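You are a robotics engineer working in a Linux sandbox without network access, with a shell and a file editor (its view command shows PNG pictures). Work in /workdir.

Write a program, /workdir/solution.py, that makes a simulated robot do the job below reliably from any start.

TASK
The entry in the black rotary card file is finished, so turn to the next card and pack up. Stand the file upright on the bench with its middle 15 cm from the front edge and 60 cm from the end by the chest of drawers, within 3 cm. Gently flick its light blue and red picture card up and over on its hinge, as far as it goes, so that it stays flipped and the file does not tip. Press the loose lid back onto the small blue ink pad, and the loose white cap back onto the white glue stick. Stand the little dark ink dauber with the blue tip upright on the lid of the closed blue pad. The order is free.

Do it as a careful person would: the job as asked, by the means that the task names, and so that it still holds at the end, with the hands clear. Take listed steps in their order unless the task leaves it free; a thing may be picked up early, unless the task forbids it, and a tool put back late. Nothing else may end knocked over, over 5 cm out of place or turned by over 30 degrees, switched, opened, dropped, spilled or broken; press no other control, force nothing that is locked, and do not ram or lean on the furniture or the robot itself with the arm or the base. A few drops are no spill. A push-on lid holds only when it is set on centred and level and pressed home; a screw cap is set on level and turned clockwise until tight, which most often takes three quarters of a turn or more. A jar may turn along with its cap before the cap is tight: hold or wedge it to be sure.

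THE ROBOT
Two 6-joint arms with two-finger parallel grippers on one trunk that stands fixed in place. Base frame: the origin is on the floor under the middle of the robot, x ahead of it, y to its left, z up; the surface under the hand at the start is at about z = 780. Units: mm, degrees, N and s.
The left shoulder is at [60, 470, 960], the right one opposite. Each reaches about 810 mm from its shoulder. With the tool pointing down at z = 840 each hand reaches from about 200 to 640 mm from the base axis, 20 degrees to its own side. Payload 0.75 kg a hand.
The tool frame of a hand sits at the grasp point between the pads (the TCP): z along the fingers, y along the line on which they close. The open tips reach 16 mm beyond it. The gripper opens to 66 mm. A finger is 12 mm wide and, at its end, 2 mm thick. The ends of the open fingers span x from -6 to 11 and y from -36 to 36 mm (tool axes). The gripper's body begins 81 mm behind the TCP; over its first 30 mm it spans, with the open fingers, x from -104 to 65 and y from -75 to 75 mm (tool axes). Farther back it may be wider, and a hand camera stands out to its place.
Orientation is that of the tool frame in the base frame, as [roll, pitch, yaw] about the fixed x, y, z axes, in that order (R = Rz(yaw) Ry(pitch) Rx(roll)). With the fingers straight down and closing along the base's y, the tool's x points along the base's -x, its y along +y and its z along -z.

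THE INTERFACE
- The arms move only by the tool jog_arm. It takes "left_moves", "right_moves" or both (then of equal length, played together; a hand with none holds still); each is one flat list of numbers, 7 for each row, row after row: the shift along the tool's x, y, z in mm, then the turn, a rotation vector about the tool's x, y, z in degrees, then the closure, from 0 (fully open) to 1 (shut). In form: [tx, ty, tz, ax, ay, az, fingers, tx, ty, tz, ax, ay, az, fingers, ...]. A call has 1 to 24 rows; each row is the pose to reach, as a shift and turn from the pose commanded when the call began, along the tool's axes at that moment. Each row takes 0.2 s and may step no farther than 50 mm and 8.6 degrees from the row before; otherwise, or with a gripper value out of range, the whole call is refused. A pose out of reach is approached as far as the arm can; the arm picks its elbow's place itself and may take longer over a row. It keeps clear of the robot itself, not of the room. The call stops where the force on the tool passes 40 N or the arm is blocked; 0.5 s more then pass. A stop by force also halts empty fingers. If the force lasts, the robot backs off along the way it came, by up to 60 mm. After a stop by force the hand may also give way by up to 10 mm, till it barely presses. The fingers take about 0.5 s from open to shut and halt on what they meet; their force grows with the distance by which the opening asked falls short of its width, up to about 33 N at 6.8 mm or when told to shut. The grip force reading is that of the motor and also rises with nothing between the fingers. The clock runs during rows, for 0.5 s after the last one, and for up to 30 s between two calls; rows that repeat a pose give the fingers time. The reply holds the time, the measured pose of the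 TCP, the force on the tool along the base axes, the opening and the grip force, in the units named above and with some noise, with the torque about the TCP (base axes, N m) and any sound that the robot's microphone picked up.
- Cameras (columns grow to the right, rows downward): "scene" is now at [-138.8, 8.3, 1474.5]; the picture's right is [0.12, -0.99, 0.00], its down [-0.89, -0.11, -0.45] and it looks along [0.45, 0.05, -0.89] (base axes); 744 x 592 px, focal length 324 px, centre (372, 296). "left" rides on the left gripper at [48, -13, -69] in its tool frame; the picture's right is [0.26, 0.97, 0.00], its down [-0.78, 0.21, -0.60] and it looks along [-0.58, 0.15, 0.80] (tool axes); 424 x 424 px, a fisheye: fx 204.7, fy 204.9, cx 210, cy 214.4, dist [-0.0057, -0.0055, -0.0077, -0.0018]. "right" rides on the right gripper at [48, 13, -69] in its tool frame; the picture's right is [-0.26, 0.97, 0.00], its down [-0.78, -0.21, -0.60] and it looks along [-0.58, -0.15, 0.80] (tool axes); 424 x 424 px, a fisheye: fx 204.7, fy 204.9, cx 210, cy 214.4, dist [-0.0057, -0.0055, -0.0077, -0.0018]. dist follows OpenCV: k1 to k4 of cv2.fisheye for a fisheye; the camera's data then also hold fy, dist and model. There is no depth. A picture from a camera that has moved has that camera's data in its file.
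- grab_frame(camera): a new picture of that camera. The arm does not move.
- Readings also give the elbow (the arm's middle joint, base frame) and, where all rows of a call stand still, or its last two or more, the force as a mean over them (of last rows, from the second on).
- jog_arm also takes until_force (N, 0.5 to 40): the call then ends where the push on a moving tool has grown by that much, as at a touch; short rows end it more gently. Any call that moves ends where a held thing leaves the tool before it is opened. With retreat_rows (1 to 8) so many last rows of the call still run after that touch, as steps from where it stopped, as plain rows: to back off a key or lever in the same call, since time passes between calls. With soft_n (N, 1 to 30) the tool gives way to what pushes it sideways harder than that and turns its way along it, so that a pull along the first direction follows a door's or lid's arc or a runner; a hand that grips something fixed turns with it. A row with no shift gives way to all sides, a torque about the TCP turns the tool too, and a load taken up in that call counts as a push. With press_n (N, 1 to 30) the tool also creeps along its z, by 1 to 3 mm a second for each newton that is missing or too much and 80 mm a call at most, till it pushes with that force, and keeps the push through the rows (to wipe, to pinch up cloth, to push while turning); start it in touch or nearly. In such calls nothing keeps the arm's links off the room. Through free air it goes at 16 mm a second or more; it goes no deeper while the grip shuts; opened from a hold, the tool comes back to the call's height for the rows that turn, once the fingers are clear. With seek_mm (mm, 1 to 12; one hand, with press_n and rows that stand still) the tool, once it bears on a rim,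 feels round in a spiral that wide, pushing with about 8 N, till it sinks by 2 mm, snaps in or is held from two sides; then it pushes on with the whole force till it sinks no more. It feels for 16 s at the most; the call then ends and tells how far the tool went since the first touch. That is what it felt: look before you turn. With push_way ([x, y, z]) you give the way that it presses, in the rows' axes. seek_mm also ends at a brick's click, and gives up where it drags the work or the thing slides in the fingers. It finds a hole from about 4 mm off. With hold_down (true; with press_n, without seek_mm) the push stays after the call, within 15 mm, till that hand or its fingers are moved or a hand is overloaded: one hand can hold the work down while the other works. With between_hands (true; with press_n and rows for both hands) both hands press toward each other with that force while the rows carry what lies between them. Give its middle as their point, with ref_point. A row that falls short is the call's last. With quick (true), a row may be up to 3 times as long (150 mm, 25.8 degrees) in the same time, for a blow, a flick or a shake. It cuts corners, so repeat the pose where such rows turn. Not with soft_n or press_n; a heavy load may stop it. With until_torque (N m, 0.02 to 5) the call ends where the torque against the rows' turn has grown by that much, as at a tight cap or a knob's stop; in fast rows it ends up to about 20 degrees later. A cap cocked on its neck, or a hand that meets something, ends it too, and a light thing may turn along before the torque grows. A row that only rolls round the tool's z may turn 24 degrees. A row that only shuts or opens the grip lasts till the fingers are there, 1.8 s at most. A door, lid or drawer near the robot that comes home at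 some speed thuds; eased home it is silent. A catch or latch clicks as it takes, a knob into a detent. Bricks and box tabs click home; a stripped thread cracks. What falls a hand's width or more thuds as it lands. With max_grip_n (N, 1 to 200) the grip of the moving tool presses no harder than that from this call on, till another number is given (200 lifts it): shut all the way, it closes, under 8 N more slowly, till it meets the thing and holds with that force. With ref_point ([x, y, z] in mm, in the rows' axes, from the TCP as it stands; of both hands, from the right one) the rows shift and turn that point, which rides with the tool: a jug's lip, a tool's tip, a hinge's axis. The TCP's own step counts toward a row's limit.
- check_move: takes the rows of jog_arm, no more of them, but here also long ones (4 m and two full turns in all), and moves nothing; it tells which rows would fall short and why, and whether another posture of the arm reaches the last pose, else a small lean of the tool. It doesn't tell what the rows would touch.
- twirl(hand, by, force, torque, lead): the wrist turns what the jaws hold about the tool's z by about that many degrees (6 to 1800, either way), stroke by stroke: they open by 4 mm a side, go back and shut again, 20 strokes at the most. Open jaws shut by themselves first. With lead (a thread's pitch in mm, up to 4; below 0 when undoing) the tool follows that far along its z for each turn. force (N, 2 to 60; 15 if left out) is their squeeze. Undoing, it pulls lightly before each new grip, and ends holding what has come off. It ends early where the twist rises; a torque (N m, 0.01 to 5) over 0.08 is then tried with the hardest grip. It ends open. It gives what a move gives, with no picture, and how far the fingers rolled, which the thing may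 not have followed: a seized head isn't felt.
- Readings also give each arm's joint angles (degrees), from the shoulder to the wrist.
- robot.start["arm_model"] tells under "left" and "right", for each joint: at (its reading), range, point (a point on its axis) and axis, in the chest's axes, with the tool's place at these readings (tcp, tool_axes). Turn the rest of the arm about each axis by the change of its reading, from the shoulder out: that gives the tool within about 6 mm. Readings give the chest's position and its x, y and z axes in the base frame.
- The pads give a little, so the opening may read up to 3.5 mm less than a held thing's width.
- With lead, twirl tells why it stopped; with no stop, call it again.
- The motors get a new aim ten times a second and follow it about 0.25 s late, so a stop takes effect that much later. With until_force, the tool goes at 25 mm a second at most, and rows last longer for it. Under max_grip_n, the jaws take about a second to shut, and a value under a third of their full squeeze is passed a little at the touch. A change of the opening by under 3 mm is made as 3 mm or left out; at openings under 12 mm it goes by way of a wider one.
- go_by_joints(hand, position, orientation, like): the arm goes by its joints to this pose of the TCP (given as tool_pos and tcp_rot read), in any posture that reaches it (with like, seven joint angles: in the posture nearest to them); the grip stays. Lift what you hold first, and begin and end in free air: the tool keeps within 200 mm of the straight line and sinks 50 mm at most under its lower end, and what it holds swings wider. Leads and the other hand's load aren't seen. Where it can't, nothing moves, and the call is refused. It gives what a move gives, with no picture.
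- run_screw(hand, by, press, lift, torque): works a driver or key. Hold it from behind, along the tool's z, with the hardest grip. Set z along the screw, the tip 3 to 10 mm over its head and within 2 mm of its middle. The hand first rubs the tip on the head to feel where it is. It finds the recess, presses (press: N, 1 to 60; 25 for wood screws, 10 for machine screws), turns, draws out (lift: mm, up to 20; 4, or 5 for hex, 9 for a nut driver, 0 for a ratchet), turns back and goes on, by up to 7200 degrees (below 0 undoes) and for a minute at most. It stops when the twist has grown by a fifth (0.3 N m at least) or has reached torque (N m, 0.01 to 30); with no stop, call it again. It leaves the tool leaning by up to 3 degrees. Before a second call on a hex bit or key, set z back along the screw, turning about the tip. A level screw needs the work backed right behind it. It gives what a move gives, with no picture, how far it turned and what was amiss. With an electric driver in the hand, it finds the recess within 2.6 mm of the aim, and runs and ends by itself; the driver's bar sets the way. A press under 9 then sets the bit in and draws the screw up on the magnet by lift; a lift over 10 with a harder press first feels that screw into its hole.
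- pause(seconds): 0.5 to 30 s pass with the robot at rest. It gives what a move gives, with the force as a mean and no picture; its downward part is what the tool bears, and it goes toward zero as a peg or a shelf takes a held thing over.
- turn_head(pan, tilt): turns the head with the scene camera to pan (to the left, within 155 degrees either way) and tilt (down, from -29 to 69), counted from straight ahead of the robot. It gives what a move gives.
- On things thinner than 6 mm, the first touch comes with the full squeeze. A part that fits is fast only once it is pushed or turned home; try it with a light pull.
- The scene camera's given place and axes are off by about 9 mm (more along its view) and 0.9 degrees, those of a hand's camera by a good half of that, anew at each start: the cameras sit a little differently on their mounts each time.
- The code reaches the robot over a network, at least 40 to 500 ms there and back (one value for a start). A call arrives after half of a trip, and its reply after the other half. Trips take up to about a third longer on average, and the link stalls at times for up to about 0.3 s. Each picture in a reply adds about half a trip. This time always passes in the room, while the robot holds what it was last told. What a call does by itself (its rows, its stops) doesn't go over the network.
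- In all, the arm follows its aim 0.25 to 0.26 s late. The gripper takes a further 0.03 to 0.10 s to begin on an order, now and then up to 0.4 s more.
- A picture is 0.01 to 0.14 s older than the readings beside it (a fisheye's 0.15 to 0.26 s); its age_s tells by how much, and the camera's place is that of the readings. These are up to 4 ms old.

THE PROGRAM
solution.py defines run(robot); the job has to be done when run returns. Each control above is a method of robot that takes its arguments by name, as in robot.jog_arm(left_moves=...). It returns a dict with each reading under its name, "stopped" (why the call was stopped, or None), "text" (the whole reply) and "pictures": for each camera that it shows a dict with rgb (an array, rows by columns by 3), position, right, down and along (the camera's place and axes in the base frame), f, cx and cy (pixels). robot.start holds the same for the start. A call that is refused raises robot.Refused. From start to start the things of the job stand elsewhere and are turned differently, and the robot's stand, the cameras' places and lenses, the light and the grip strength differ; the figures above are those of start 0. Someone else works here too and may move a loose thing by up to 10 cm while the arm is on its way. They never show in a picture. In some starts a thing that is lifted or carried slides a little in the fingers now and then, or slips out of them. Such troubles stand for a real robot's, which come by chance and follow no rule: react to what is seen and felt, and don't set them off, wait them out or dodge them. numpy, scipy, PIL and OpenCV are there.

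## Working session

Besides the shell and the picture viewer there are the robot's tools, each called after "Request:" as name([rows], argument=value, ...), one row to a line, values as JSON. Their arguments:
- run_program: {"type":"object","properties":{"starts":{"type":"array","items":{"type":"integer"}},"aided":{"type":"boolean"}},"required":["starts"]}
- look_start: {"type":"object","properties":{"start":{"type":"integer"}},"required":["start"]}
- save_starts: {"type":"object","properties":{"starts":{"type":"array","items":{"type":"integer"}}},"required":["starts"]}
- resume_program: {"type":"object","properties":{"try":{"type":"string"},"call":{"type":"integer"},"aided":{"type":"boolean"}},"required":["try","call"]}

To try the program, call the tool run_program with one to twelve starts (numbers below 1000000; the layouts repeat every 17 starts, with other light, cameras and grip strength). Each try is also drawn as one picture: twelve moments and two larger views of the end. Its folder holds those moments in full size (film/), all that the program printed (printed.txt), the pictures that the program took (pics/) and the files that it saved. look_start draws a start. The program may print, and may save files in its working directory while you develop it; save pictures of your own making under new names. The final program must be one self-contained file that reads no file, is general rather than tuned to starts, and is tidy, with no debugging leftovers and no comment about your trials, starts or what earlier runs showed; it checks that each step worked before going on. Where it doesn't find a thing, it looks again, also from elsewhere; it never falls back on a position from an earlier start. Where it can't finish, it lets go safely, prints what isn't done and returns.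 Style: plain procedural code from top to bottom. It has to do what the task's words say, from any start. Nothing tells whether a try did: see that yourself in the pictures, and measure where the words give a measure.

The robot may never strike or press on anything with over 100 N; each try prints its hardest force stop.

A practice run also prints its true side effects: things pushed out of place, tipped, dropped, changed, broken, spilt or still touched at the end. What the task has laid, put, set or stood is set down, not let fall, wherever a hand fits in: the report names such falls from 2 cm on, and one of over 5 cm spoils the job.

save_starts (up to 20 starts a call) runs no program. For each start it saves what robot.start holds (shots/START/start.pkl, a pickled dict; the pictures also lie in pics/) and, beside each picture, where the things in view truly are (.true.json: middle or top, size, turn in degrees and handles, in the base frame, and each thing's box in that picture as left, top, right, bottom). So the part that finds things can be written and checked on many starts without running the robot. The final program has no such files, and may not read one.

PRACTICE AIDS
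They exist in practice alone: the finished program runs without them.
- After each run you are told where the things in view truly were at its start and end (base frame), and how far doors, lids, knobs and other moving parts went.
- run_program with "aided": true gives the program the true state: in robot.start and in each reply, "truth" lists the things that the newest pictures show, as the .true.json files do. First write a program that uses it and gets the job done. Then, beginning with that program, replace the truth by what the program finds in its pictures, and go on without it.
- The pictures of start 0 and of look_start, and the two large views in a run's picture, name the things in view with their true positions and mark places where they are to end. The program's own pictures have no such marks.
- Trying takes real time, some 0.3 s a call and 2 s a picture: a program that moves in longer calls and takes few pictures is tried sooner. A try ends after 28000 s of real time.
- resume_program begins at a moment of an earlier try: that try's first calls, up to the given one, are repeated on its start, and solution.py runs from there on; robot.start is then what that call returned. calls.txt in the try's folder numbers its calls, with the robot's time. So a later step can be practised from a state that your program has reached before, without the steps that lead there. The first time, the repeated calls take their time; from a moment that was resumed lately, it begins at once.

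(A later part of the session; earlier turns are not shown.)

Request:
run_program(starts=[0], aided=true)

```text
start 0: the program ran to its end; ended at 49 s after 39 calls; force stops 0; side effects: none; picture: runs/002_start0/film.png
truly, at the start (base frame, mm): rotary card file middle [454.0, -18.0, 817.0], turned 103.0 degrees; bench front strip top [360.0, 280.0, 780.0], turned -90.0 degrees; front art card middle [471.0, -14.0, 846.0], turned to 0.0 degrees (shut 0.0, open -138.0); blue ink pad middle [528.0, 213.0, 786.0], turned 83.0 degrees; glue stick middle [563.0, -268.0, 833.0], turned -42.0 degrees; blue ink dauber middle [396.0, 367.0, 793.0], turned 31.0 degrees; blue ink pad lid middle [400.0, 220.0, 785.0], turned -90.0 degrees; back art card middle [419.0, -26.0, 851.0], turned to -0.0 degrees (shut 0.0, open 138.0); glue stick cap middle [380.0, -170.0, 797.0], turned -90.0 degrees; card file knob middle [443.0, -20.0, 824.0], turned to -0.0 degrees (shut 0.0, open 360.0); wet wipes pack middle [667.0, -162.0, 788.0], turned -84.0 degrees
truly, at the end (base frame, mm): rotary card file middle [449.0, -19.0, 817.0], turned 107.0 degrees; bench front strip top [360.0, 280.0, 780.0], turned -90.0 degrees; front art card middle [464.0, -15.0, 852.0], turned to 0.0 degrees (shut 0.0, open -138.0); blue ink pad middle [453.0, 215.0, 786.0], turned 84.0 degrees; glue stick middle [563.0, -268.0, 833.0], turned -42.0 degrees; blue ink dauber middle [396.0, 367.0, 793.0], turned 31.0 degrees; blue ink pad lid middle [400.0, 220.0, 785.0], turned -90.0 degrees; glue stick cap middle [380.0, -170.0, 797.0], turned -90.0 degrees; back art card middle [412.0, -30.0, 845.0], turned to -0.0 degrees (shut 0.0, open 138.0); card file knob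 middle [441.0, -22.0, 824.0], turned to -12.1 degrees (shut 0.0, open 360.0); black marker middle [553.0, 552.0, 788.0], turned -137.0 degrees; round paintbrush middle [682.0, 342.0, 787.0], turned 75.0 degrees; wet wipes pack middle [667.0, -162.0, 788.0], turned -84.0 degrees; paint palette middle [675.0, 496.0, 788.0], turned -89.0 degrees; bottom tape strip middle [688.0, 263.0, 783.0], turned -90.0 degrees; ochre paint tube cap middle [613.0, 610.0, 799.0], turned 118.0 degrees
truly, parts that move: front art card turns from 0 (shut) to -138 (open) degrees: 0 at the start, 0 to 0 on the way, 0 at the end; back art card turns from 0 (shut) to 138 (open) degrees: -0 at the start, -0 to -0 on the way, -0 at the end; card file knob turns from 0 (shut) to 360 (open) degrees: -0 at the start, -12.1 to -0 on the way, -12.1 at the end
one [] 7.6 11.2 [-5.4, -5.7, 0.3] [48.0, 59.7, 0.0, 13.8, -0.3, 106.7, 48.1]
right to [454. -18. 887.] err [ -5.8 -17.3  41.1] [-0.1 -0.4 -0.2] None [] 1.8 12.7 [0.0, 0.1, 3.9] [48.3, 62.4, 0.0, 11.7, -0.3, 105.7, 48.4]
right to [434. -18. 887.] err [  0.9  -2.9 -17.1] [-1.3  0.9 -0.3] None [] 2.8 14.6 [15.5, 21.2, 0.8] [55.7, 46.0, 0.0, 56.9, -17.8, 68.2, 61.1]
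right to [454. -38. 887.] err [-2.3  4.5 14.4] [ 1.3 -1.   0.2] None [] 5.4 18.3 [-22.1, -23.1, -4.3] [48.1, 55.7, 0.0, 30.2, 0.1, 92.4, -42.2]
right to [454. -58. 887.] err [ -2.5   0.9 -14.1] [-1.3  1.   0.7] None [] 2.9 20.1 [16.0, 14.6, -2.7] [40.1, 38.7, 0.0, 70.9, 22.2, 57.5, -60.3]
right to [454. -18. 887.] err [ 3.1 -5.9 12.5] [ 2.9 -0.  -4. ] None [] 2.6 22.6 [-7.8, -9.1, 0.0] [47.7, 63.7, 0.0, 14.8, 1.9, 99.2, -82.9]
right to [474. -18. 887.] err [-16.3  -6.   13.7] [  3.    0.3 -27.1] None [] 1.9 24.0 [0.9, 1.2, 3.6] [47.7, 63.3, 0.0, 15.5, 1.6, 98.8, -84.9]
right to [454. -68. 967.] err [ -1.1   2.  -21.4] [-1.6  1.6  0.8] None [] 5.0 27.7 [16.9, 17.6, 1.4] [45.8, 53.4, 0.0, 26.2, 0.0, 102.7, -15.0]
right to [ 563. -268.  943.] err [-2.1 -1.7  3.4] [1.2 0.4 0.1] None [] 3.1 30.2 [-7.4, -1.9, -6.8] [21.3, 40.3, 0.0, 50.5, 1.2, 89.2, 21.2]
right to [ 563. -268.  908.] err [ 3.4 -0.9 17.4] [ 1.  -1.6 -0.7] None [] 2.2 31.8 [5.6, 1.8, 4.8] [21.6, 40.3, 0.0, 54.5, 0.3, 83.3, 22.1]
right to [ 380. -170.  927.] err [ -0.8  -1.2 -16.5] [-1.5  0.8  0.1] None [] 2.5 34.4 [13.8, 12.9, -0.5] [43.4, 21.0, 0.0, 90.2, -0.6, 70.4, 43.4]
right to [ 380. -170.  847.] err [ 1.5  4.3 17.4] [ 1.  -1.3  0. ] None [] 2.4 36.1 [2.9, 2.7, 5.8] [43.5, 23.7, 0.0, 95.6, -0.2, 59.1, 43.5]
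left to [528. 213. 886.] err [-0.9  1.8  2.9] [ 0.1  0.1 -0.2] None [] 3.5 39.5 [-16.4, 10.9, -1.4] [28.6, 40.3, 0.0, 61.6, 0.0, 78.3, 28.4]
left to [528. 213. 826.] err [ 3.9 -2.   3.2] [-0.1 -0.2 -0.1] None [] 2.3 41.0 [2.6, -2.1, 5.1] [28.7, 45.2, 0.0, 64.4, 0.0, 70.3, 28.6]
left to [400. 220. 885.] err [ -1.4   0.6 -14.7] [1.  1.1 0.1] None [] 3.1 43.2 [12.8, -8.9, -2.9] [36.4, 21.3, 0.0, 98.2, -0.1, 62.0, 36.5]
left to [400. 220. 825.] err [ 1.9 -2.8 15.2] [-0.9 -1.5  0.1] None [] 1.6 44.9 [1.7, -1.1, 6.7] [36.6, 23.4, 0.0, 101.6, -0.2, 53.4, 36.8]
left to [396. 367. 893.] err [ -1.2  -2.2 -11.1] [ 0.1  0.9 -0. ] None [] 2.3 47.1 [12.0, -4.7, -4.9] [17.3, 8.7, 0.0, 114.9, 0.3, 57.4, 17.2]
left to [396. 367. 833.] err [ 3.   0.4 12. ] [-0.3 -1.  -0. ] None [] 1.9 48.7 [1.4, -0.8, 5.8] [16.9, 12.5, 0.0, 118.2, 0.0, 48.3, 16.8]
```

```bash
cd /workdir/runs/002_start0; ls -R | head -100; cat printed.txt | cut -c1-600; cat calls.txt | cut -c1-200 | head -20
```

```text
.:
calls.txt
film
film.png
pics
printed.txt
solution.py

./film:
00_0s.png
01_5s.png
02_7s.png
03_13s.png
04_18s.png
05_24s.png
06_24s.png
07_30s.png
08_36s.png
09_41s.png
10_47s.png
11_49s.png

./pics:
000_left.json
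000_left.png
000_right.json
000_right.png
000_scene.json
000_scene.png
005_scene.json
005_scene.png
007_right.json
007_right.png
010_right.json
010_right.png
012_right.json
012_right.png
015_right.json
015_right.png
017_right.json
017_right.png
019_right.json
019_right.png
022_right.json
022_right.png
026_right.json
026_right.png
028_right.json
028_right.png
030_right.json
030_right.png
033_right.json
033_right.png
035_left.json
035_left.png
037_left.json
037_left.png
040_left.json
040_left.png
042_left.json
042_left.png
045_left.json
045_left.png
047_left.json
047_left.png
/workdir/runs/002_start0 ['.link', 'solution.py', 'printed.txt', 'pics'] True ['Refused', '__class__', '__delattr__', '__dict__', '__dir__', '__doc__', '__eq__', '__firstlineno__', '__format__', '__ge__', '__getattr__', '__getattribute__', '__getstate__', '__gt__', '__hash__', '__init__', '__init_subclass__', '__le__', '__lt__', '__module__', '__ne__', '__new__', '__reduce__', '__reduce_ex__', '__repr__', '__setattr__', '__sizeof__', '__static_attributes__', '__str__', '__subclasshook__', '__weakref__', '_answer', '_n', 'start']
dict_keys(['rotary card file', 'bench front strip', 'front art card', 'blue ink pad', 'glue stick', 'blue ink dauber', 'blue ink pad lid', 'back art card', 'glue stick cap', 'card file knob', 'wet wipes pack'])
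left to [ 300  450 1080] err [ 2.3 -0.4 -2.4] [-0.7  0.3  0. ] None [] 4.3 2.7 [11.1, -1.0, 4.1] [4.3, -21.7, 0.0, 108.5, 0.7, 93.4, 4.2]
clock: 2.7
left_tool_pos: [302.3, 449.6, 1077.6]
left_tcp_rot: [-179.3, -0.3, -180.0]
left_force: [11.1, -1.0, 4.1]
left_moment: [0.1, -0.36, 0.0]
left_width: 66.0
left_grip_force: 0.0
left_joint angles: [4.3, -21.7, 0.0, 108.5, 0.7, 93.4, 4.2]
left_elbow: [5.2, 474.0, 1261.1]
right_tool_pos: [332.2, -121.6, 1015.9]
right_tcp_rot: [-179.5, -0.5, -180.0]
right_force: [4.7, 6.9, 3.9]
right_moment: [-0.23, 0.18, -0.03]
right_width: 66.0
right_grip_force: 0.0
right_joint angles: [52.0, 17.1, 0.0, 75.5, 0.1, 88.2, 51.9]
right_elbow: [149.1, -356.1, 1229.0]
left joints allow a turn about the tool's z of: [170.0, -170.0]
chest position: [-0.0, -0.0, 959.9]
chest axes: [[1.0, 0.0, 0.0], [0.0, 1.0, 0.0], [0.0, 0.0, 1.0]]
head pan, tilt: [6.9, 63.2]
dict_keys(['stopped', 'text', 'clock', 'left_tool_pos', 'left_tcp_rot', 'left_force', 'left_moment', 'left_width', 'left_grip_force', 'left_joint angles', 'left_elbow', 'right_tool_pos', 'right_tcp_rot', 'right_force', 'right_moment', 'right_width', 'right_grip_force', 'right_joint angles', 'right_elbow', "left joints allow a turn about the tool's z of", 'chest position', 'chest axes', 'head pan, tilt', 'truth', 'pictures'])
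right to [ 300 -450 1080] err [ 3.4  1.  -1.6] [0.6 0.3 0.2] None [] 6.1 5.5 [11.3, 1.1, 3.7] [4.4, -21.5, 0.0, 108.2, 0.6, 93.6, 4.2]
clock: 6.8
left_tool_pos: [301.3, 451.0, 1076.9]
left_tcp_rot: [-179.3, -0.4, -179.9]
left_force: [9.7, -1.3, 3.2]
left_moment: [0.07, -0.16, 0.02]
left_width: 66.0
left_grip_force: 0.0
left_joint angles: [3.9, -21.8, 0.0, 108.7, 0.8, 93.5, 4.0]
left_elbow: [4.0, 474.0, 1260.9]
right_tool_pos: [302.9, -450.2, 1078.5]
right_tcp_rot: [179.4, -0.3, -179.9]
right_force: [10.9, 1.6, 3.7]
right_moment: [-0.1, -0.33, -0.05]
right_width: 66.0
right_grip_force: 0.1
right_joint angles: [4.1, -21.6, 0.0, 108.3, 0.6, 93.6, 4.1]
right_elbow: [5.0, -473.9, 1260.9]
chest position: [-0.0, -0.0, 959.9]
chest axes: [[1.0, 0.0, 0.0], [0.0, 1.0, 0.0], [0.0, 0.0, 1.0]]
head pan, tilt: [0.0, 55.1] []
taken ['scene']
right to [454. -18. 937.] err [ -7.6 -24.5   8.2] [-0.3 -0.1 -0.2] None [] 7.6 11.2 [-5.4, -5.7, 0.3] [48.0, 59.7, 0.0, 13.8, -0.3, 106.7, 48.1]
right to [454. -18. 887.] err [ -5.8 -17.3  41.1] [-0.1 -0.4 -0.2] None [] 1.8 12.7 [0.0, 0.1, 3.9] [48.3, 62.4, 0.0, 11.7, -0.3, 105.7, 48.4]
right to [434. -18. 887.] err [  0.9  -2.9 -17.1] [-1.3  0.9 -0.3] None [] 2.8 14.6 [15.5, 21.2, 0.8] [55.7, 46.0, 0.0, 56.9, -17.8, 68.2, 61.1]
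right to [454. -38. 887.] err [-2.3  4.5 14.4] [ 1.3 -1.   0.2] None [] 5.4 18.3 [-22.1, -23.1, -4.3] [48.1, 55.7, 0.0, 30.2, 0.1, 92.4, -42.2]
right to [454. -58. 887.] err [ -2.5   0.9 -14.1] [-1.3  1.   0.7] None [] 2.9 20.1 [16.0, 14.6, -2.7] [40.1, 38.7, 0.0, 70.9, 22.2, 57.5, -60.3]
right to [454. -18. 887.] err [ 3.1 -5.9 12.5] [ 2.9 -0.  -4. ] None [] 2.6 22.6 [-7.8, -9.1, 0.0] [47.7, 63.7, 0.0, 14.8, 1.9, 99.2, -82.9]
right to [474. -18. 887.] err [-16.3  -6.   13.7] [  3.    0.3 -27.1] None [] 1.9 24.0 [0.9, 1.2, 3.6] [47.7, 63.3, 0.0, 15.5, 1.6, 98.8, -84.9]
right to [454. -68. 967.] err [ -1.1   2.  -21.4] [-1.6  1.6  0.8] None [] 5.0 27.7 [16.9, 17.6, 1.4] [45.8, 53.4, 0.0, 26.2, 0.0, 102.7, -15.0]
right to [ 563. -268.  943.] err [-2.1 -1.7  3.4] [1.2 0.4 0.1] None [] 3.1 30.2 [-7.4, -1.9, -6.8] [21.3, 40.3, 0.0, 50.5, 1.2, 89.2, 21.2]
right to [ 563. -268.  908.] err [ 3.4 -0.9 17.4] [ 1.  -1.6 -0.7] None [] 2.2 31.8 [5.6, 1.8, 4.8] [21.6, 40.3, 0.0, 54.5, 0.3, 83.3, 22.1]
right to [ 380. -170.  927.] err [ -0.8  -1.2 -16.5] [-1.5  0.8  0.1] None [] 2.5 34.4 [13.8, 12.9, -0.5] [43.4, 21.0, 0.0, 90.2, -0.6, 70.4, 43.4]
right to [ 380. -170.  847.] err [ 1.5  4.3 17.4] [ 1.  -1.3  0. ] None [] 2.4 36.1 [2.9, 2.7, 5.8] [43.5, 23.7, 0.0, 95.6, -0.2, 59.1, 43.5]
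left to [528. 213. 886.] err [-0.9  1.8  2.9] [ 0.1  0.1 -0.2] None [] 3.5 39.5 [-16.4, 10.9, -1.4] [28.6, 40.3, 0.0, 61.6, 0.0, 78.3, 28.4]
left to [528. 213. 826.] err [ 3.9 -2.   3.2] [-0.1 -0.2 -0.1] None [] 2.3 41.0 [2.6, -2.1, 5.1] [28.7, 45.2, 0.0, 64.4, 0.0, 70.3, 28.6]
left to [400. 220. 885.] err [ -1.4   0.6 -14.7] [1.  1.1 0.1] None [] 3.1 43.2 [12.8, -8.9, -2.9] [36.4, 21.3, 0.0, 98.2, -0.1, 62.0, 36.5]
left to [400. 220. 825.] err [ 1.9 -2.8 15.2] [-0.9 -1.5  0.1] None [] 1.6 44.9 [1.7, -1.1, 6.7] [36.6, 23.4, 0.0, 101.6, -0.2, 53.4, 36.8]
left to [396. 367. 893.] err [ -1.2  -2.2 -11.1] [ 0.1  0.9 -0. ] None [] 2.3 47.1 [12.0, -4.7, -4.9] [17.3, 8.7, 0.0, 114.9, 0.3, 57.4, 17.2]
left to [396. 367. 833.] err [ 3.   0.4 12. ] [-0.3 -1.  -0. ] None [] 1.9 48.7 [1.4, -0.8, 5.8] [16.9, 12.5, 0.0, 118.2, 0.0, 48.3, 16.8]
1 2.7 s jog_arm
2 5.5 s jog_arm
3 6.8 s turn_head
4 7.1 s grab_frame
5 11.2 s jog_arm
6 11.4 s grab_frame
7 12.7 s jog_arm
8 12.9 s grab_frame
9 14.6 s jog_arm
10 14.8 s grab_frame
11 18.3 s jog_arm
12 18.6 s grab_frame
13 20.1 s jog_arm
14 20.3 s grab_frame
15 22.6 s jog_arm
16 22.9 s grab_frame
17 24.0 s jog_arm
18 24.3 s grab_frame
19 27.7 s jog_arm
20 30.2 s jog_arm
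```

View /workdir/runs/002_start0/film.png

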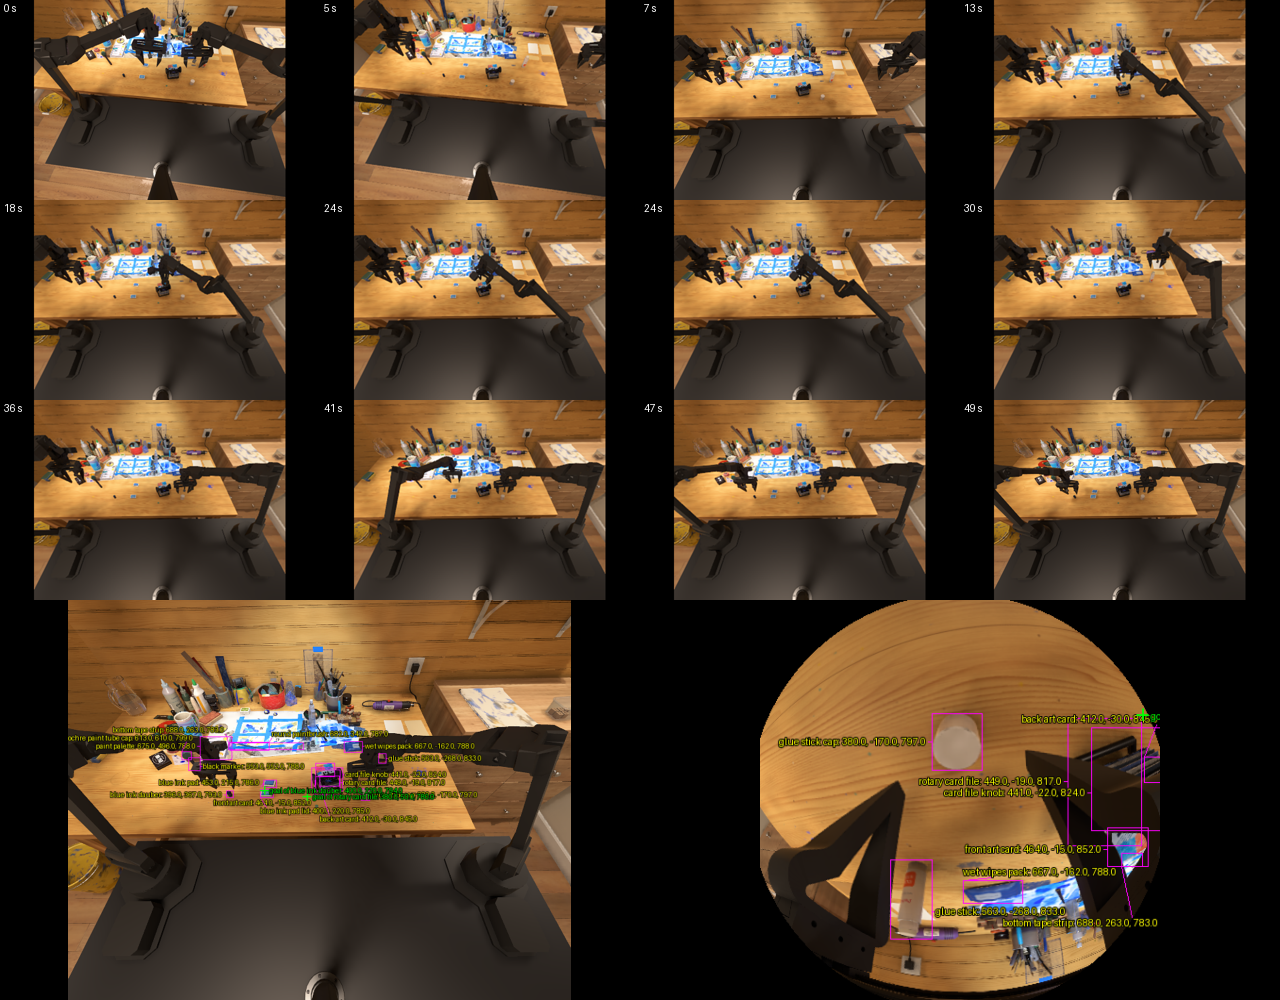

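```bash
cd /workdir; cat > mont.py <<'EOF'
import sys, cv2, numpy as np
def mont(files, out, cols=3, sc=1.5, labels=None):
    ims=[]
    for i,f in enumerate(files):
        im=cv2.imread(f) if isinstance(f,str) else f.copy()
        im=cv2.resize(im,None,fx=sc,fy=sc,interpolation=cv2.INTER_CUBIC)
        lab = labels[i] if labels else (f.split('/')[-1] if isinstance(f,str) else str(i))
        cv2.putText(im,lab,(5,18),0,0.55,(0,255,0),1,cv2.LINE_AA)
        ims.append(im)
    H=max(i.shape[0] for i in ims); W=max(i.shape[1] for i in ims)
    ims=[cv2.copyMakeBorder(i,0,H-i.shape[0],0,W-i.shape[1],0) for i in ims]
    while len(ims)%cols: ims.append(ims[0]*0)
    cv2.imwrite(out,np.vstack([np.hstack(ims[i:i+cols]) for i in range(0,len(ims),cols)]))
if __name__=='__main__':
    mont(sys.argv[4:],sys.argv[1],int(sys.argv[2]),float(sys.argv[3]))
EOF
P=runs/002_start0/pics; python3 mont.py v/a.png 3 1.5 $P/0{07,12,15,17,19,22}_right.png; python3 mont.py v/b.png 3 1.5 $P/0{28,33}_right.png $P/0{35,40,42,47}_left.png
```

```text
(no output)
```

View /workdir/v/a.png

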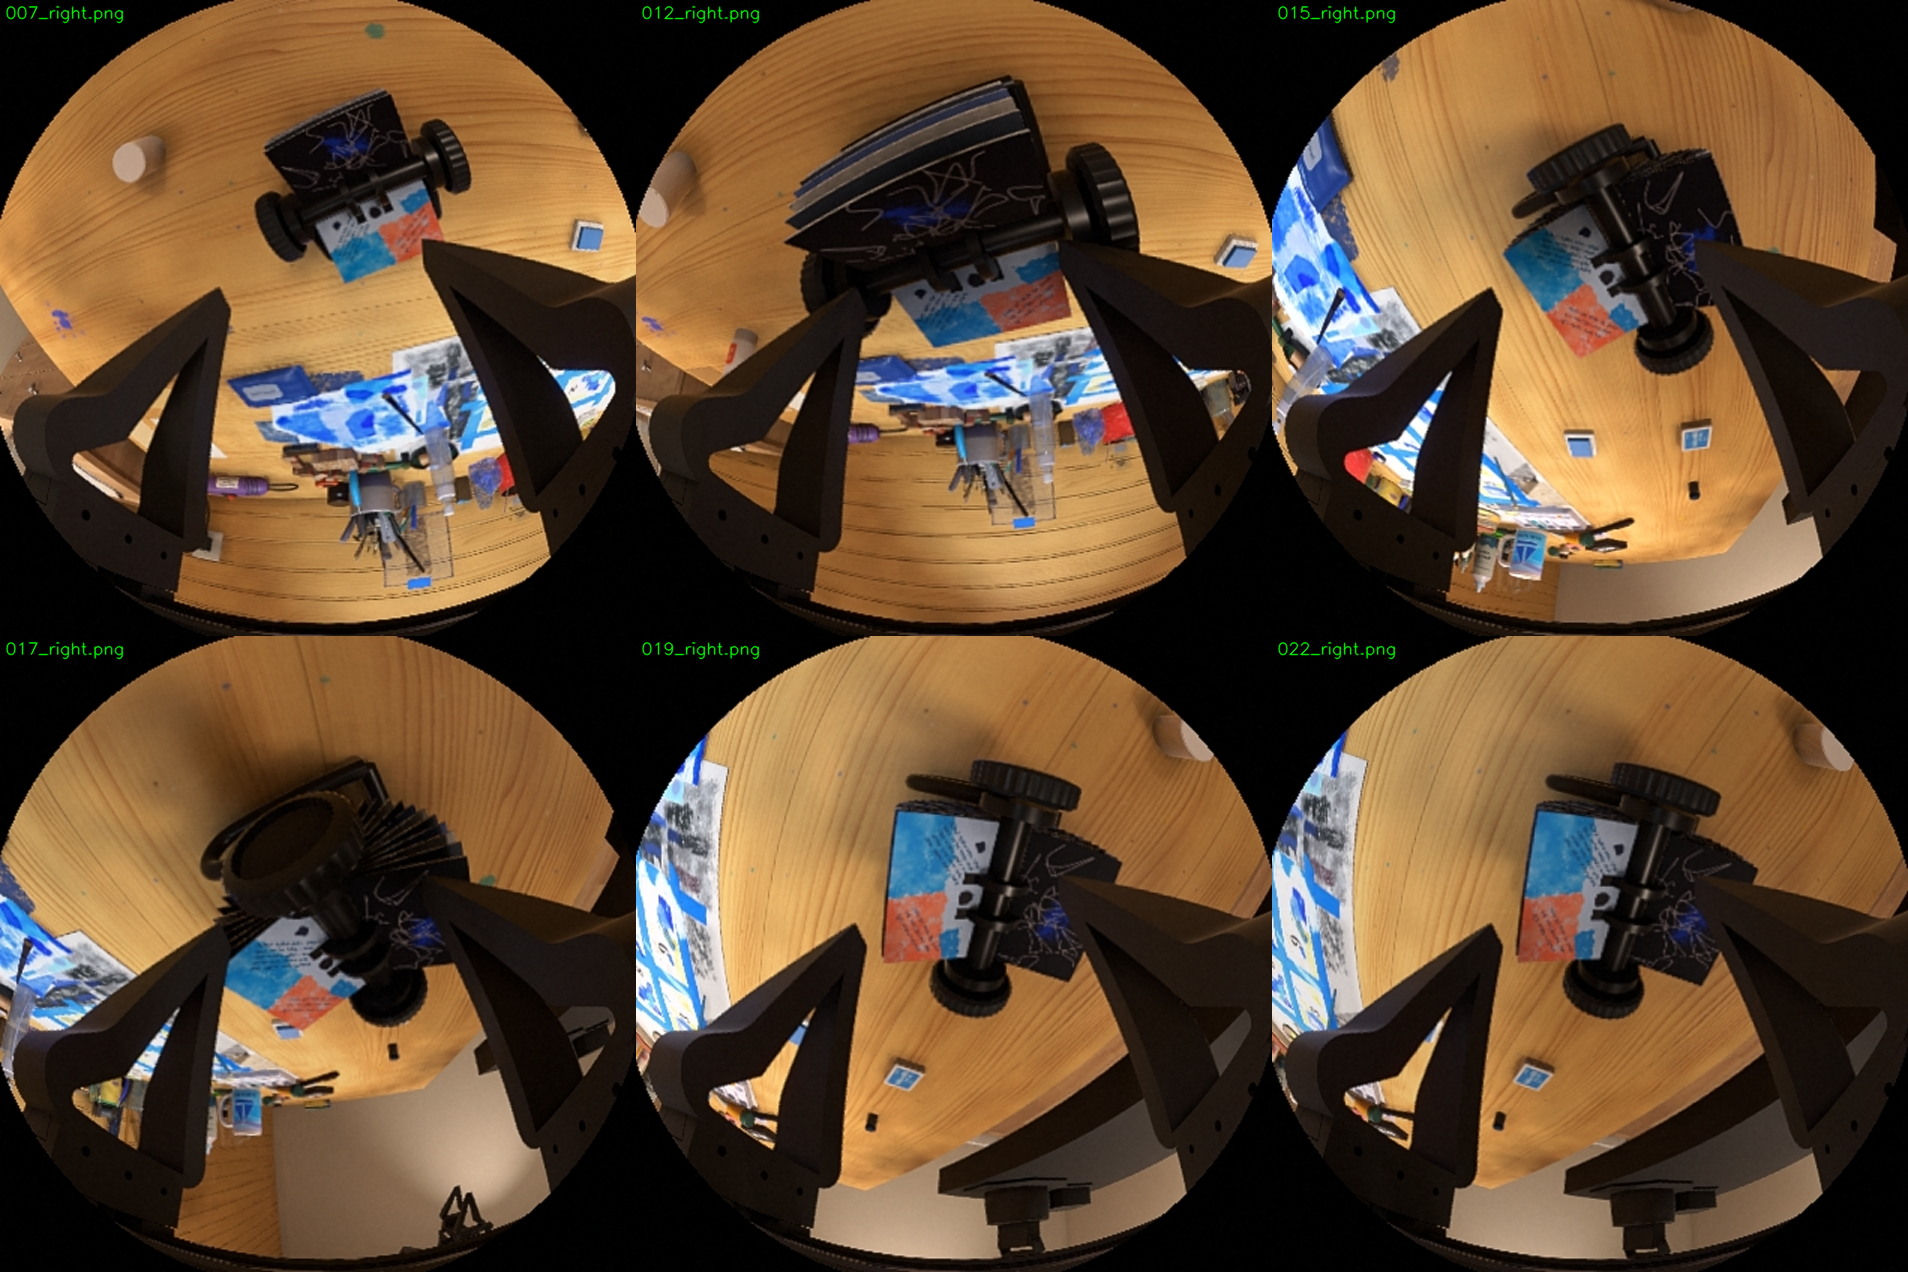

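View /workdir/v/b.png

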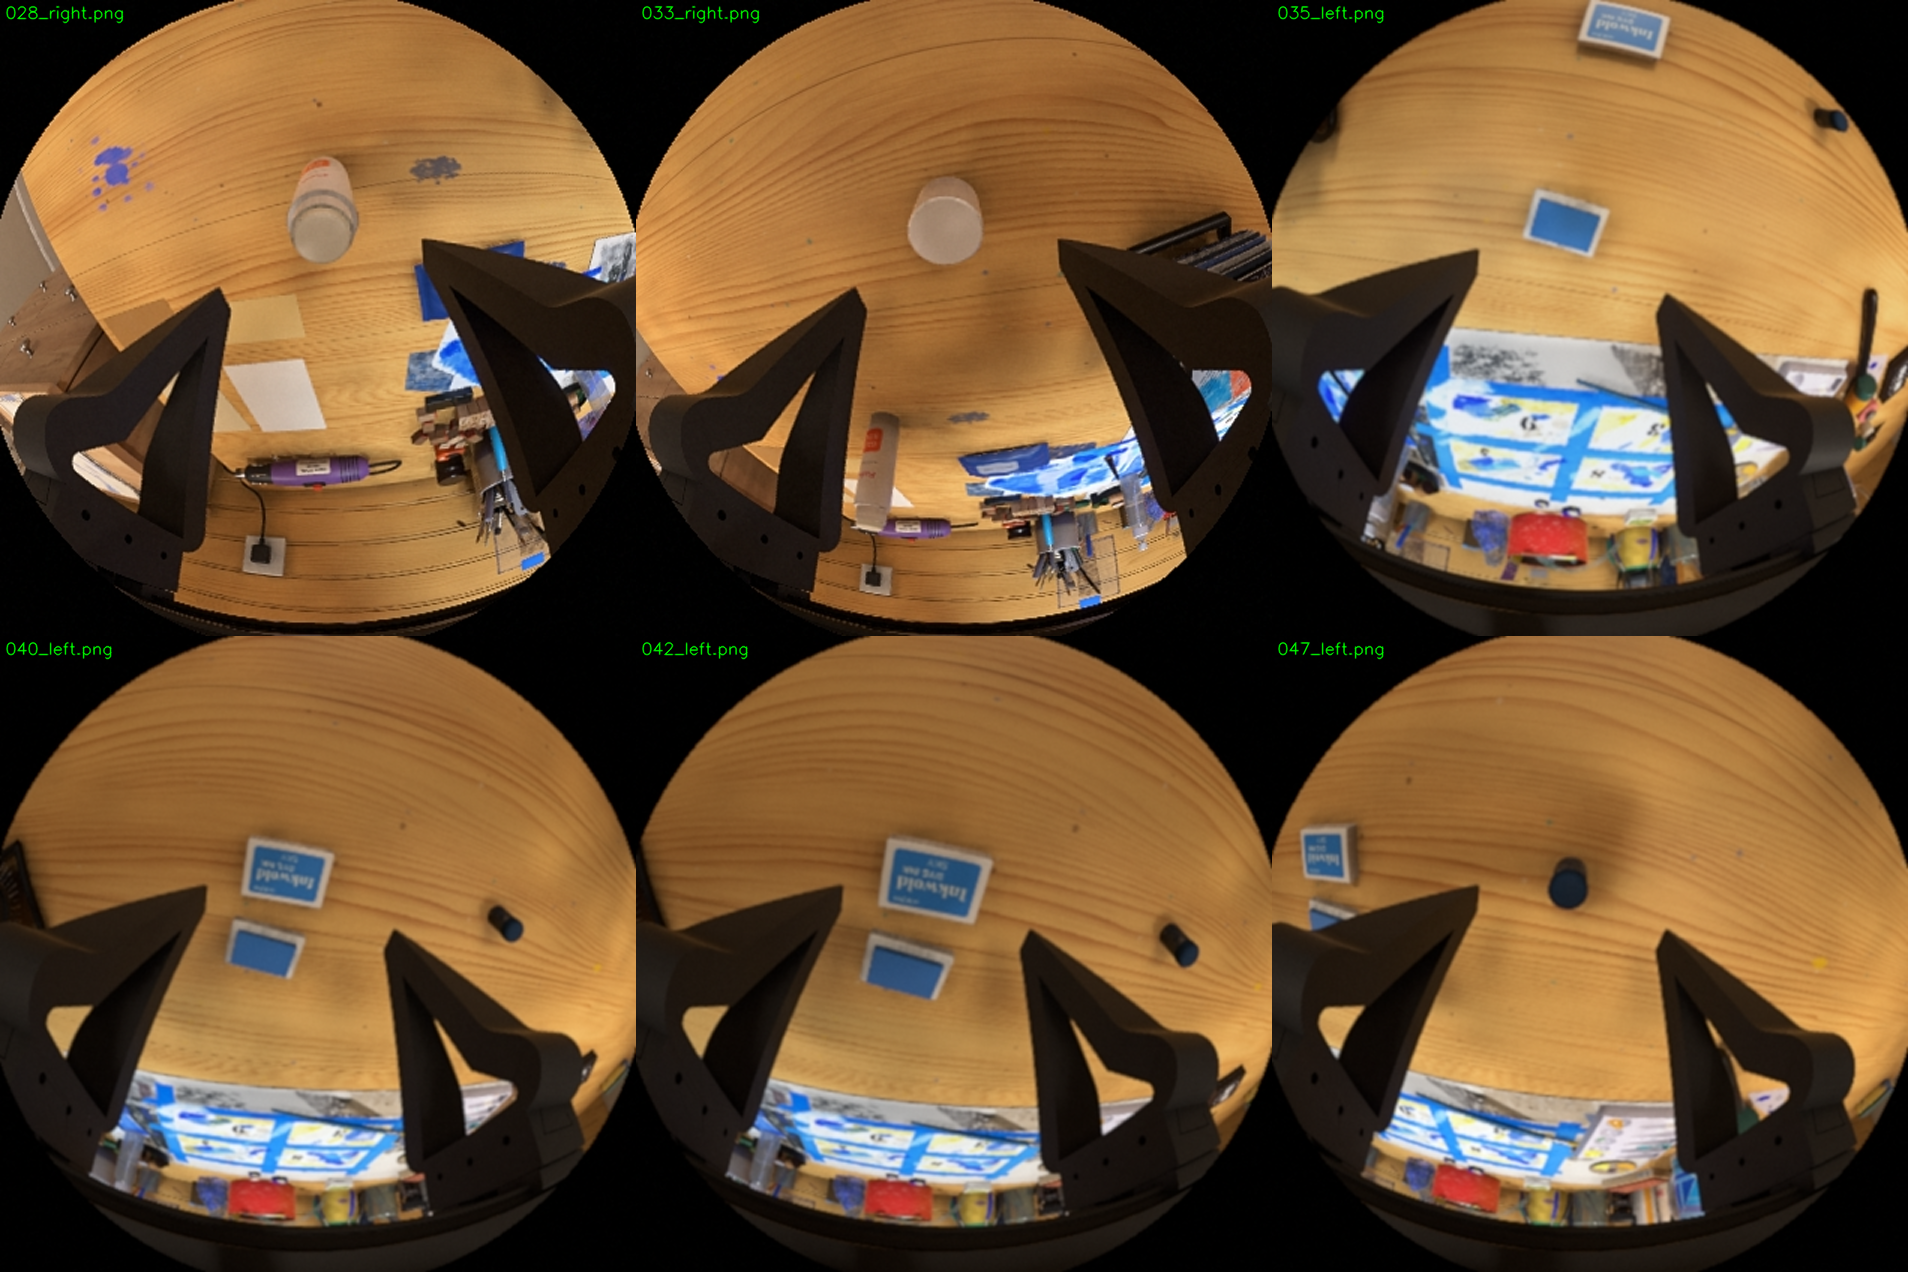

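```bash
cd /workdir; cat > dev.py <<'EOF'
import numpy as np, json, pickle, cv2, glob
from scipy.spatial.transform import Rotation as Rot
from scipy.optimize import least_squares
np.set_printoptions(precision=2, suppress=True, linewidth=170)
def camR(c):
    R=np.array([c['right'],c['down'],c['along']],float).T
    u,s,vt=np.linalg.svd(R); return u@vt
def proj(c,P,p=None,R=None):
    R=camR(c) if R is None else R; p=np.array(c['position']) if p is None else p
    q=(np.asarray(P,float)-p)@R
    if c.get('model')=='fisheye':
        r=np.hypot(q[...,0],q[...,1]); th=np.arctan2(r,q[...,2]); k=c['dist']; t2=th*th
        d=th*(1+t2*(k[0]+t2*(k[1]+t2*(k[2]+t2*k[3]))))/np.maximum(r,1e-9)
        return np.stack([c['cx']+c['f']*q[...,0]*d, c['cy']+c['fy']*q[...,1]*d],-1)
    return np.stack([c['cx']+c['f']*q[...,0]/q[...,2], c['cy']+c['f']*q[...,1]/q[...,2]],-1)
def corners(t):
    s=np.array(t['size'])/2
    g=np.array([[i,j,k] for i in(-1,1) for j in(-1,1) for k in(-1,1)])*s
    c=np.array(t['centre'],float); c[2]=np.mean(t['foot_top_z'])
    return Rot.from_euler('z',t['yaw'],degrees=True).apply(g)+c
def boxfit(c,things,verbose=False):
    H,W=(424,424) if c.get('model') else (592,744)
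    th=[t for t in things if 'size' in t and 'centre' in t and 'box' in t and t.get('tilt',0)<2]
    th=[t for t in th if t['box'][0]>1 and t['box'][1]>1 and t['box'][2]<W-2 and t['box'][3]<H-2]
    C=[corners(t) for t in th]; R0=camR(c); p0=np.array(c['position'])
    def res(x):
        R=Rot.from_rotvec(x[3:],degrees=True).as_matrix()@R0
        o=[]
        for t,k in zip(th,C):
            u=proj(c,k,p0+x[:3],R); o+=list(np.r_[u.min(0),u.max(0)]-t['box'])
        return np.r_[o,x[:3]/100]
    s=least_squares(res,np.zeros(6),loss='soft_l1',f_scale=0.7)
    if verbose:
        for i,t in enumerate(th): print('   ',t['name'],s.fun[4*i:4*i+4])
    return s.x,len(th),np.sqrt(np.mean(s.fun[:-3]**2)) if th else 0
EOF
python3 -c "
from dev import *
for s in range(17):
    d=pickle.load(open(f'shots/{s}/start.pkl','rb'))
    for c in ['scene','left','right']:
        th=json.load(open(f'shots/{s}/pics/000_{c}.true.json'))['things']
        print(s,c,*boxfit(d['pictures'][c],th,s<1))
"
```

```text
    rotary card file [ -2.54 -13.34   2.17   1.51]
    blue ink pad [ 0.29 -0.47  0.42  1.67]
    glue stick [-3.64 -5.56  3.04  3.96]
    blue ink dauber [-0.28 -1.82  1.37  1.09]
    blue ink pad lid [ 0.21  0.18 -0.13 -0.25]
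    glue stick cap [-0.67 -0.88 -0.47  1.31]
    wet wipes pack [-10.5   -7.6    0.45   3.57]
0 scene [-18.84  -0.53  -7.8    0.7   -1.51  -0.3 ] 7 4.029017790262854
    rotary card file [-41.95  -0.84   1.94  16.53]
    blue ink pad [ 0.44 -0.98  0.56  0.07]
    blue ink dauber [-0.43 -0.12 -0.24  3.  ]
    blue ink pad lid [-0.3   0.13 -0.12 -0.14]
    glue stick cap [ 0.17  0.52  0.1  -1.04]
0 left [-16.22  -1.84   4.42   2.74   0.52  -2.04] 5 10.122974412244194
    rotary card file [-2.37  0.57  0.6  15.3 ]
    glue stick [-0.66 -3.6   3.16  0.1 ]
    blue ink pad lid [  0.15   4.93 -10.44 -10.44]
    glue stick cap [-0.94 -3.58  2.14  0.32]
    wet wipes pack [ 0.46 -3.75 -0.04  0.68]
0 right [ 0.92 -5.89  7.4  -1.68 -2.08  1.67] 5 5.192986508527027
1 scene [ 3.71 -5.03  9.92  1.04 -0.58 -0.4 ] 11 1.7702127064635247
1 left [-13.04  -3.84   3.28   1.5   -4.69   1.74] 8 9.27278892893522
1 right [18.   -3.11 35.51 -1.39  5.42 -3.03] 5 4.214055896150686
2 scene [ -9.79 -17.26   7.66  -0.01  -0.06   0.46] 8 4.087939803801715
2 left [-23.22   1.05  11.88  -2.04  -3.9   -0.86] 6 8.574568308954989
2 right [-1.24 14.8  24.13 -3.12 -0.13 -0.61] 7 5.242576002382964
3 scene [-7.71 10.04 -4.67  0.14  0.17 -0.81] 6 1.2215616050362788
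3 left [-11.65  -0.11 -17.61   2.64  -4.1    1.66] 5 2.999768285078488
3 right [-24.24  21.26 -25.37  -2.06  -5.78  -5.68] 4 2.4345117746210483
4 scene [-58.6    9.48 -27.84  -0.61  -3.75  -1.53] 6 1.3175725229614461
4 left [-29.05  -7.26  -5.92  -4.63  -2.58   0.25] 6 3.0577764993440013
4 right [0. 0. 0. 0. 0. 0.] 0 0
5 scene [-75.15   9.82 -27.81  -1.02  -4.22  -1.49] 5 4.788213332548536
5 left [-15.84  17.88   2.6   -5.58   2.41   1.37] 4 6.742041346852464
5 right [-27.75   5.75 -16.65  -0.94  -4.42   2.33] 4 3.501877160054107
6 scene [-16.54  -8.97 -13.23   0.27  -1.35   0.85] 7 17.10396194096355
6 left [-10.51  -0.15   7.21   0.88  -0.78   2.85] 6 8.2685876785736
6 right [-12.99   3.68   8.8   -4.22  -2.71   3.6 ] 5 3.1621670217530777
7 scene [-2.81  7.63 14.18  0.36 -0.62  1.02] 7 2.0885532752287164
7 left [-16.33 -10.55   6.22   2.6   -2.9    3.33] 6 9.954908774722604
7 right [-136.74   47.71  -75.5    -4.69  -21.99    0.85] 5 3.6030445384637932
8 scene [ 3.59 -2.47 -1.42 -0.7   0.62 -0.29] 9 2.6166681761937673
8 left [ 9.96 -6.84  8.53 -0.59  1.96  4.3 ] 7 3.84265059472223
8 right [ 1.28  3.09 13.46 -0.37  1.33 -0.06] 6 3.899868024192967
9 scene [-28.22   3.72   2.61  -0.54  -0.95  -0.01] 8 1.942906103932665
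9 left [-14.79  -5.95  -7.27   2.23  -4.03  -2.44] 7 10.772373992815357
9 right [ 0.72  8.87 17.69 -2.21  2.35  2.56] 6 5.039055377101337
10 scene [-28.35  10.21   1.64   0.71  -1.73  -0.52] 8 4.31187924575147
10 left [ -7.74 -14.45   6.45   2.98  -1.93   0.04] 6 10.458020708350922
10 right [22.12 23.97 49.99 -5.79  8.95  0.4 ] 6 13.864257447820956
11 scene [-0.79  8.2  14.22  0.34 -0.17 -0.  ] 7 2.013415693389084
11 left [-19.36  -4.26   5.54  -1.6   -0.26   2.18] 5 13.43517763765023
11 right [22.85 -0.04 38.56 -2.51  5.49 -0.73] 5 6.884756835639781
12 scene [-65.9   34.17 -65.38  -2.78  -6.58  -0.17] 6 3.9868241120026426
12 left [-23.1   -0.09 -13.45  -1.2   -3.42  -1.58] 6 10.834275699636798
12 right [22.99 22.19 27.26 -6.63  5.63 -1.15] 6 12.214249203027139
13 scene [-21.7    4.16   3.07  -0.16  -0.63  -0.16] 6 3.151462256055376
13 left [ -5.07 -11.11   0.27   2.36  -1.85  -3.57] 4 0.9318298886016545
13 right [0. 0. 0. 0. 0. 0.] 0 0
14 scene [-15.54 -12.97   3.56   1.33   0.03  -0.15] 8 1.9411046575909041
14 left [ 1.52  4.2  17.28 -2.02  4.92 -0.65] 8 7.028259310599872
14 right [-3.75 22.19  5.19 -4.42 -0.77 -2.53] 7 13.57254964878852
15 scene [-7.4   1.75 -3.4   0.76  0.26  0.03] 9 12.0818440635747
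15 left [-4.93  9.6   4.92 -1.76 -0.37  4.1 ] 7 15.151626103972022
15 right [ 6.16 -2.34 17.96  3.07  2.8   0.39] 8 11.138136998266704
16 scene [-12.61  20.04  19.68  -1.73  -0.3   -1.36] 7 3.2522417784624693
16 left [-1.7  -3.72 -4.61  0.93 -2.11 -0.76] 4 2.696417344513819
16 right [ 9.91  0.5  18.9   0.21  2.63  0.08] 6 6.91523678006561
```

```bash
cd /workdir; cat > harness.py <<'EOF'
import pickle, time, numpy as np
class Log:
    def __init__(s, robot):
        s._r = robot; s.start = robot.start; s.Refused = robot.Refused
        s._f = open('log.pkl', 'wb'); s._put('start', {}, robot.start); s.n = 0
    def _put(s, name, kw, r):
        pickle.dump((name, kw, dict(r)), s._f); s._f.flush()
    def __getattr__(s, name):
        def call(**kw):
            r = getattr(s._r, name)(**kw); s.n += 1
            s._put(name, kw, r)
            return r
        return call
def load(run):
    out = []
    with open(f'{run}/log.pkl', 'rb') as f:
        while True:
            try: out.append(pickle.load(f))
            except EOFError: return out
EOF
cat > xl.py <<'EOF'
import numpy as np, time
from scipy.spatial.transform import Rotation as Rot
np.set_printoptions(precision=1, suppress=True, linewidth=170)
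S = {}
def init(robot):
    S['robot'] = robot; S['r'] = robot.start
    S['c'] = {h: pose(h) for h in ('left','right')}
    S['g'] = {h: 0 for h in ('left','right')}
    S['T'] = {t['name']: t for t in robot.start.get('truth',[])}
def upd(r):
    if 'clock' in r: S['r']=r
    for t in r.get('truth',[]): S['T'][t['name']]=t
def pose(h):
    r = S['r']
    return np.array(r[h+'_tool_pos'], float), Rot.from_euler('xyz', r[h+'_tcp_rot'], degrees=True).as_matrix()
def down(yaw=0, tilt=0):
    "tilt>0: fingers lean along the yaw direction, away from the camera"
    return (Rot.from_euler('z', yaw, degrees=True) * Rot.from_euler('y', 180 - tilt, degrees=True)).as_matrix()
def move(h, p, R=None, g=None, step=35, hold=0, **kw):
    p0, R0 = S['c'][h]
    R = R0 if R is None else R
    g = S['g'][h] if g is None else g
    p=np.array(p, float)
    d = R0.T @ (p - p0)
    w = Rot.from_matrix(R0.T @ R).as_rotvec(degrees=True)
    n = int(max(1, np.ceil(np.linalg.norm(d)/step), np.ceil(np.linalg.norm(w)/8)))
    if n+hold>24:
        move(h,(p0+p)/2,R0@Rot.from_rotvec(w/2,degrees=True).as_matrix(),g,step,**kw); return move(h,p,R,g,step,hold,**kw)
    rows = []
    for i in list(range(1, n+1))+[n]*hold:
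        rows += list(d*i/n) + list(w*i/n) + [g]
    t=time.time()
    r=S['robot'].jog_arm(**{h+'_moves': [float(x) for x in rows]}, **kw); upd(r)
    S['c'][h]=(p,R); S['g'][h]=g
    p1,R1=pose(h)
    extra=[l for l in r['text'].split('\n') if not l.startswith(('left_','right_','chest','head','clock','left joints allow','right joints allow'))]
    print(S['robot'].n,h, 'to', p, 'err', p1-p, Rot.from_matrix(R1@R.T).as_rotvec(degrees=True), r['stopped'], round(time.time()-t,1), r['clock'], 'F',r[h+'_force'], 'q',r[h+'_joint angles'],'w',r[h+'_width'],r[h+'_grip_force'],extra)
    return r
def snap(c):
    r=S['robot'].grab_frame(camera=c); upd(r); return r
def unit(a): return np.array([np.cos(np.radians(a)),np.sin(np.radians(a)),0])
EOF
cat > solution.py <<'EOF'
import sys; sys.path.insert(0,'/workdir')
from xl import *
from harness import Log
def run(robot):
    robot=Log(robot); init(robot); T=S['T']
    move('right', [300, -450, 1080], down())
    move('left', [300, 450, 1080], down())
    robot.turn_head(pan=0,tilt=55); snap('scene')
    print(T['card file knob'])
    f = np.array(T['card file knob']['pivot'])
    a = T['rotary card file']['yaw']; print(a)
    u=unit(a); v=unit(a+90)
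    move('left', f-60*u+[0,0,120], down(a,25)); snap('left')
    move('left', f-60*u+[0,0,70], down(a,30)); snap('left')
    move('left', f-100*u+[0,0,40], down(a,45)); snap('left')
    move('left', f-95*u+[0,0,5], down(a,50)); snap('left')
    move('left', f-90*u+40*v+[0,0,5], down(a,50)); snap('left')
    move('left', f-90*u-40*v+[0,0,5], down(a,50)); snap('left')
    move('left', f-60*u-50*v+[0,0,5], down(a,50)); snap('left')
    move('left', f-60*u-50*v+[0,0,100], down(a,30)); snap('left')
    move('left', f+80*v+[0,0,100], down(a-90,30)); snap('left')
    move('left', f+80*v+[0,0,30], down(a-90,40)); snap('left')
    move('left', f+75*v+[0,0,0], down(a-90,45)); snap('left')
    move('left', f+80*v+[0,0,100], down(a-90,30))
    move('left', [400,330,900], down(-30,0)); snap('left')
    for g in (0.3,0.5,0.75,1,0):
        move('left', [400,330,900], g=g,hold=2); snap('left')
    p=np.array([400,330,900.])
    for ax in range(3):
        for d in (2,2,2,2,2,-2,-2,-2,-2,-2,-2,-2,-2,2,2,2):
            p[ax]+=d; move('left',p)
EOF
```

```text
(no output)
```

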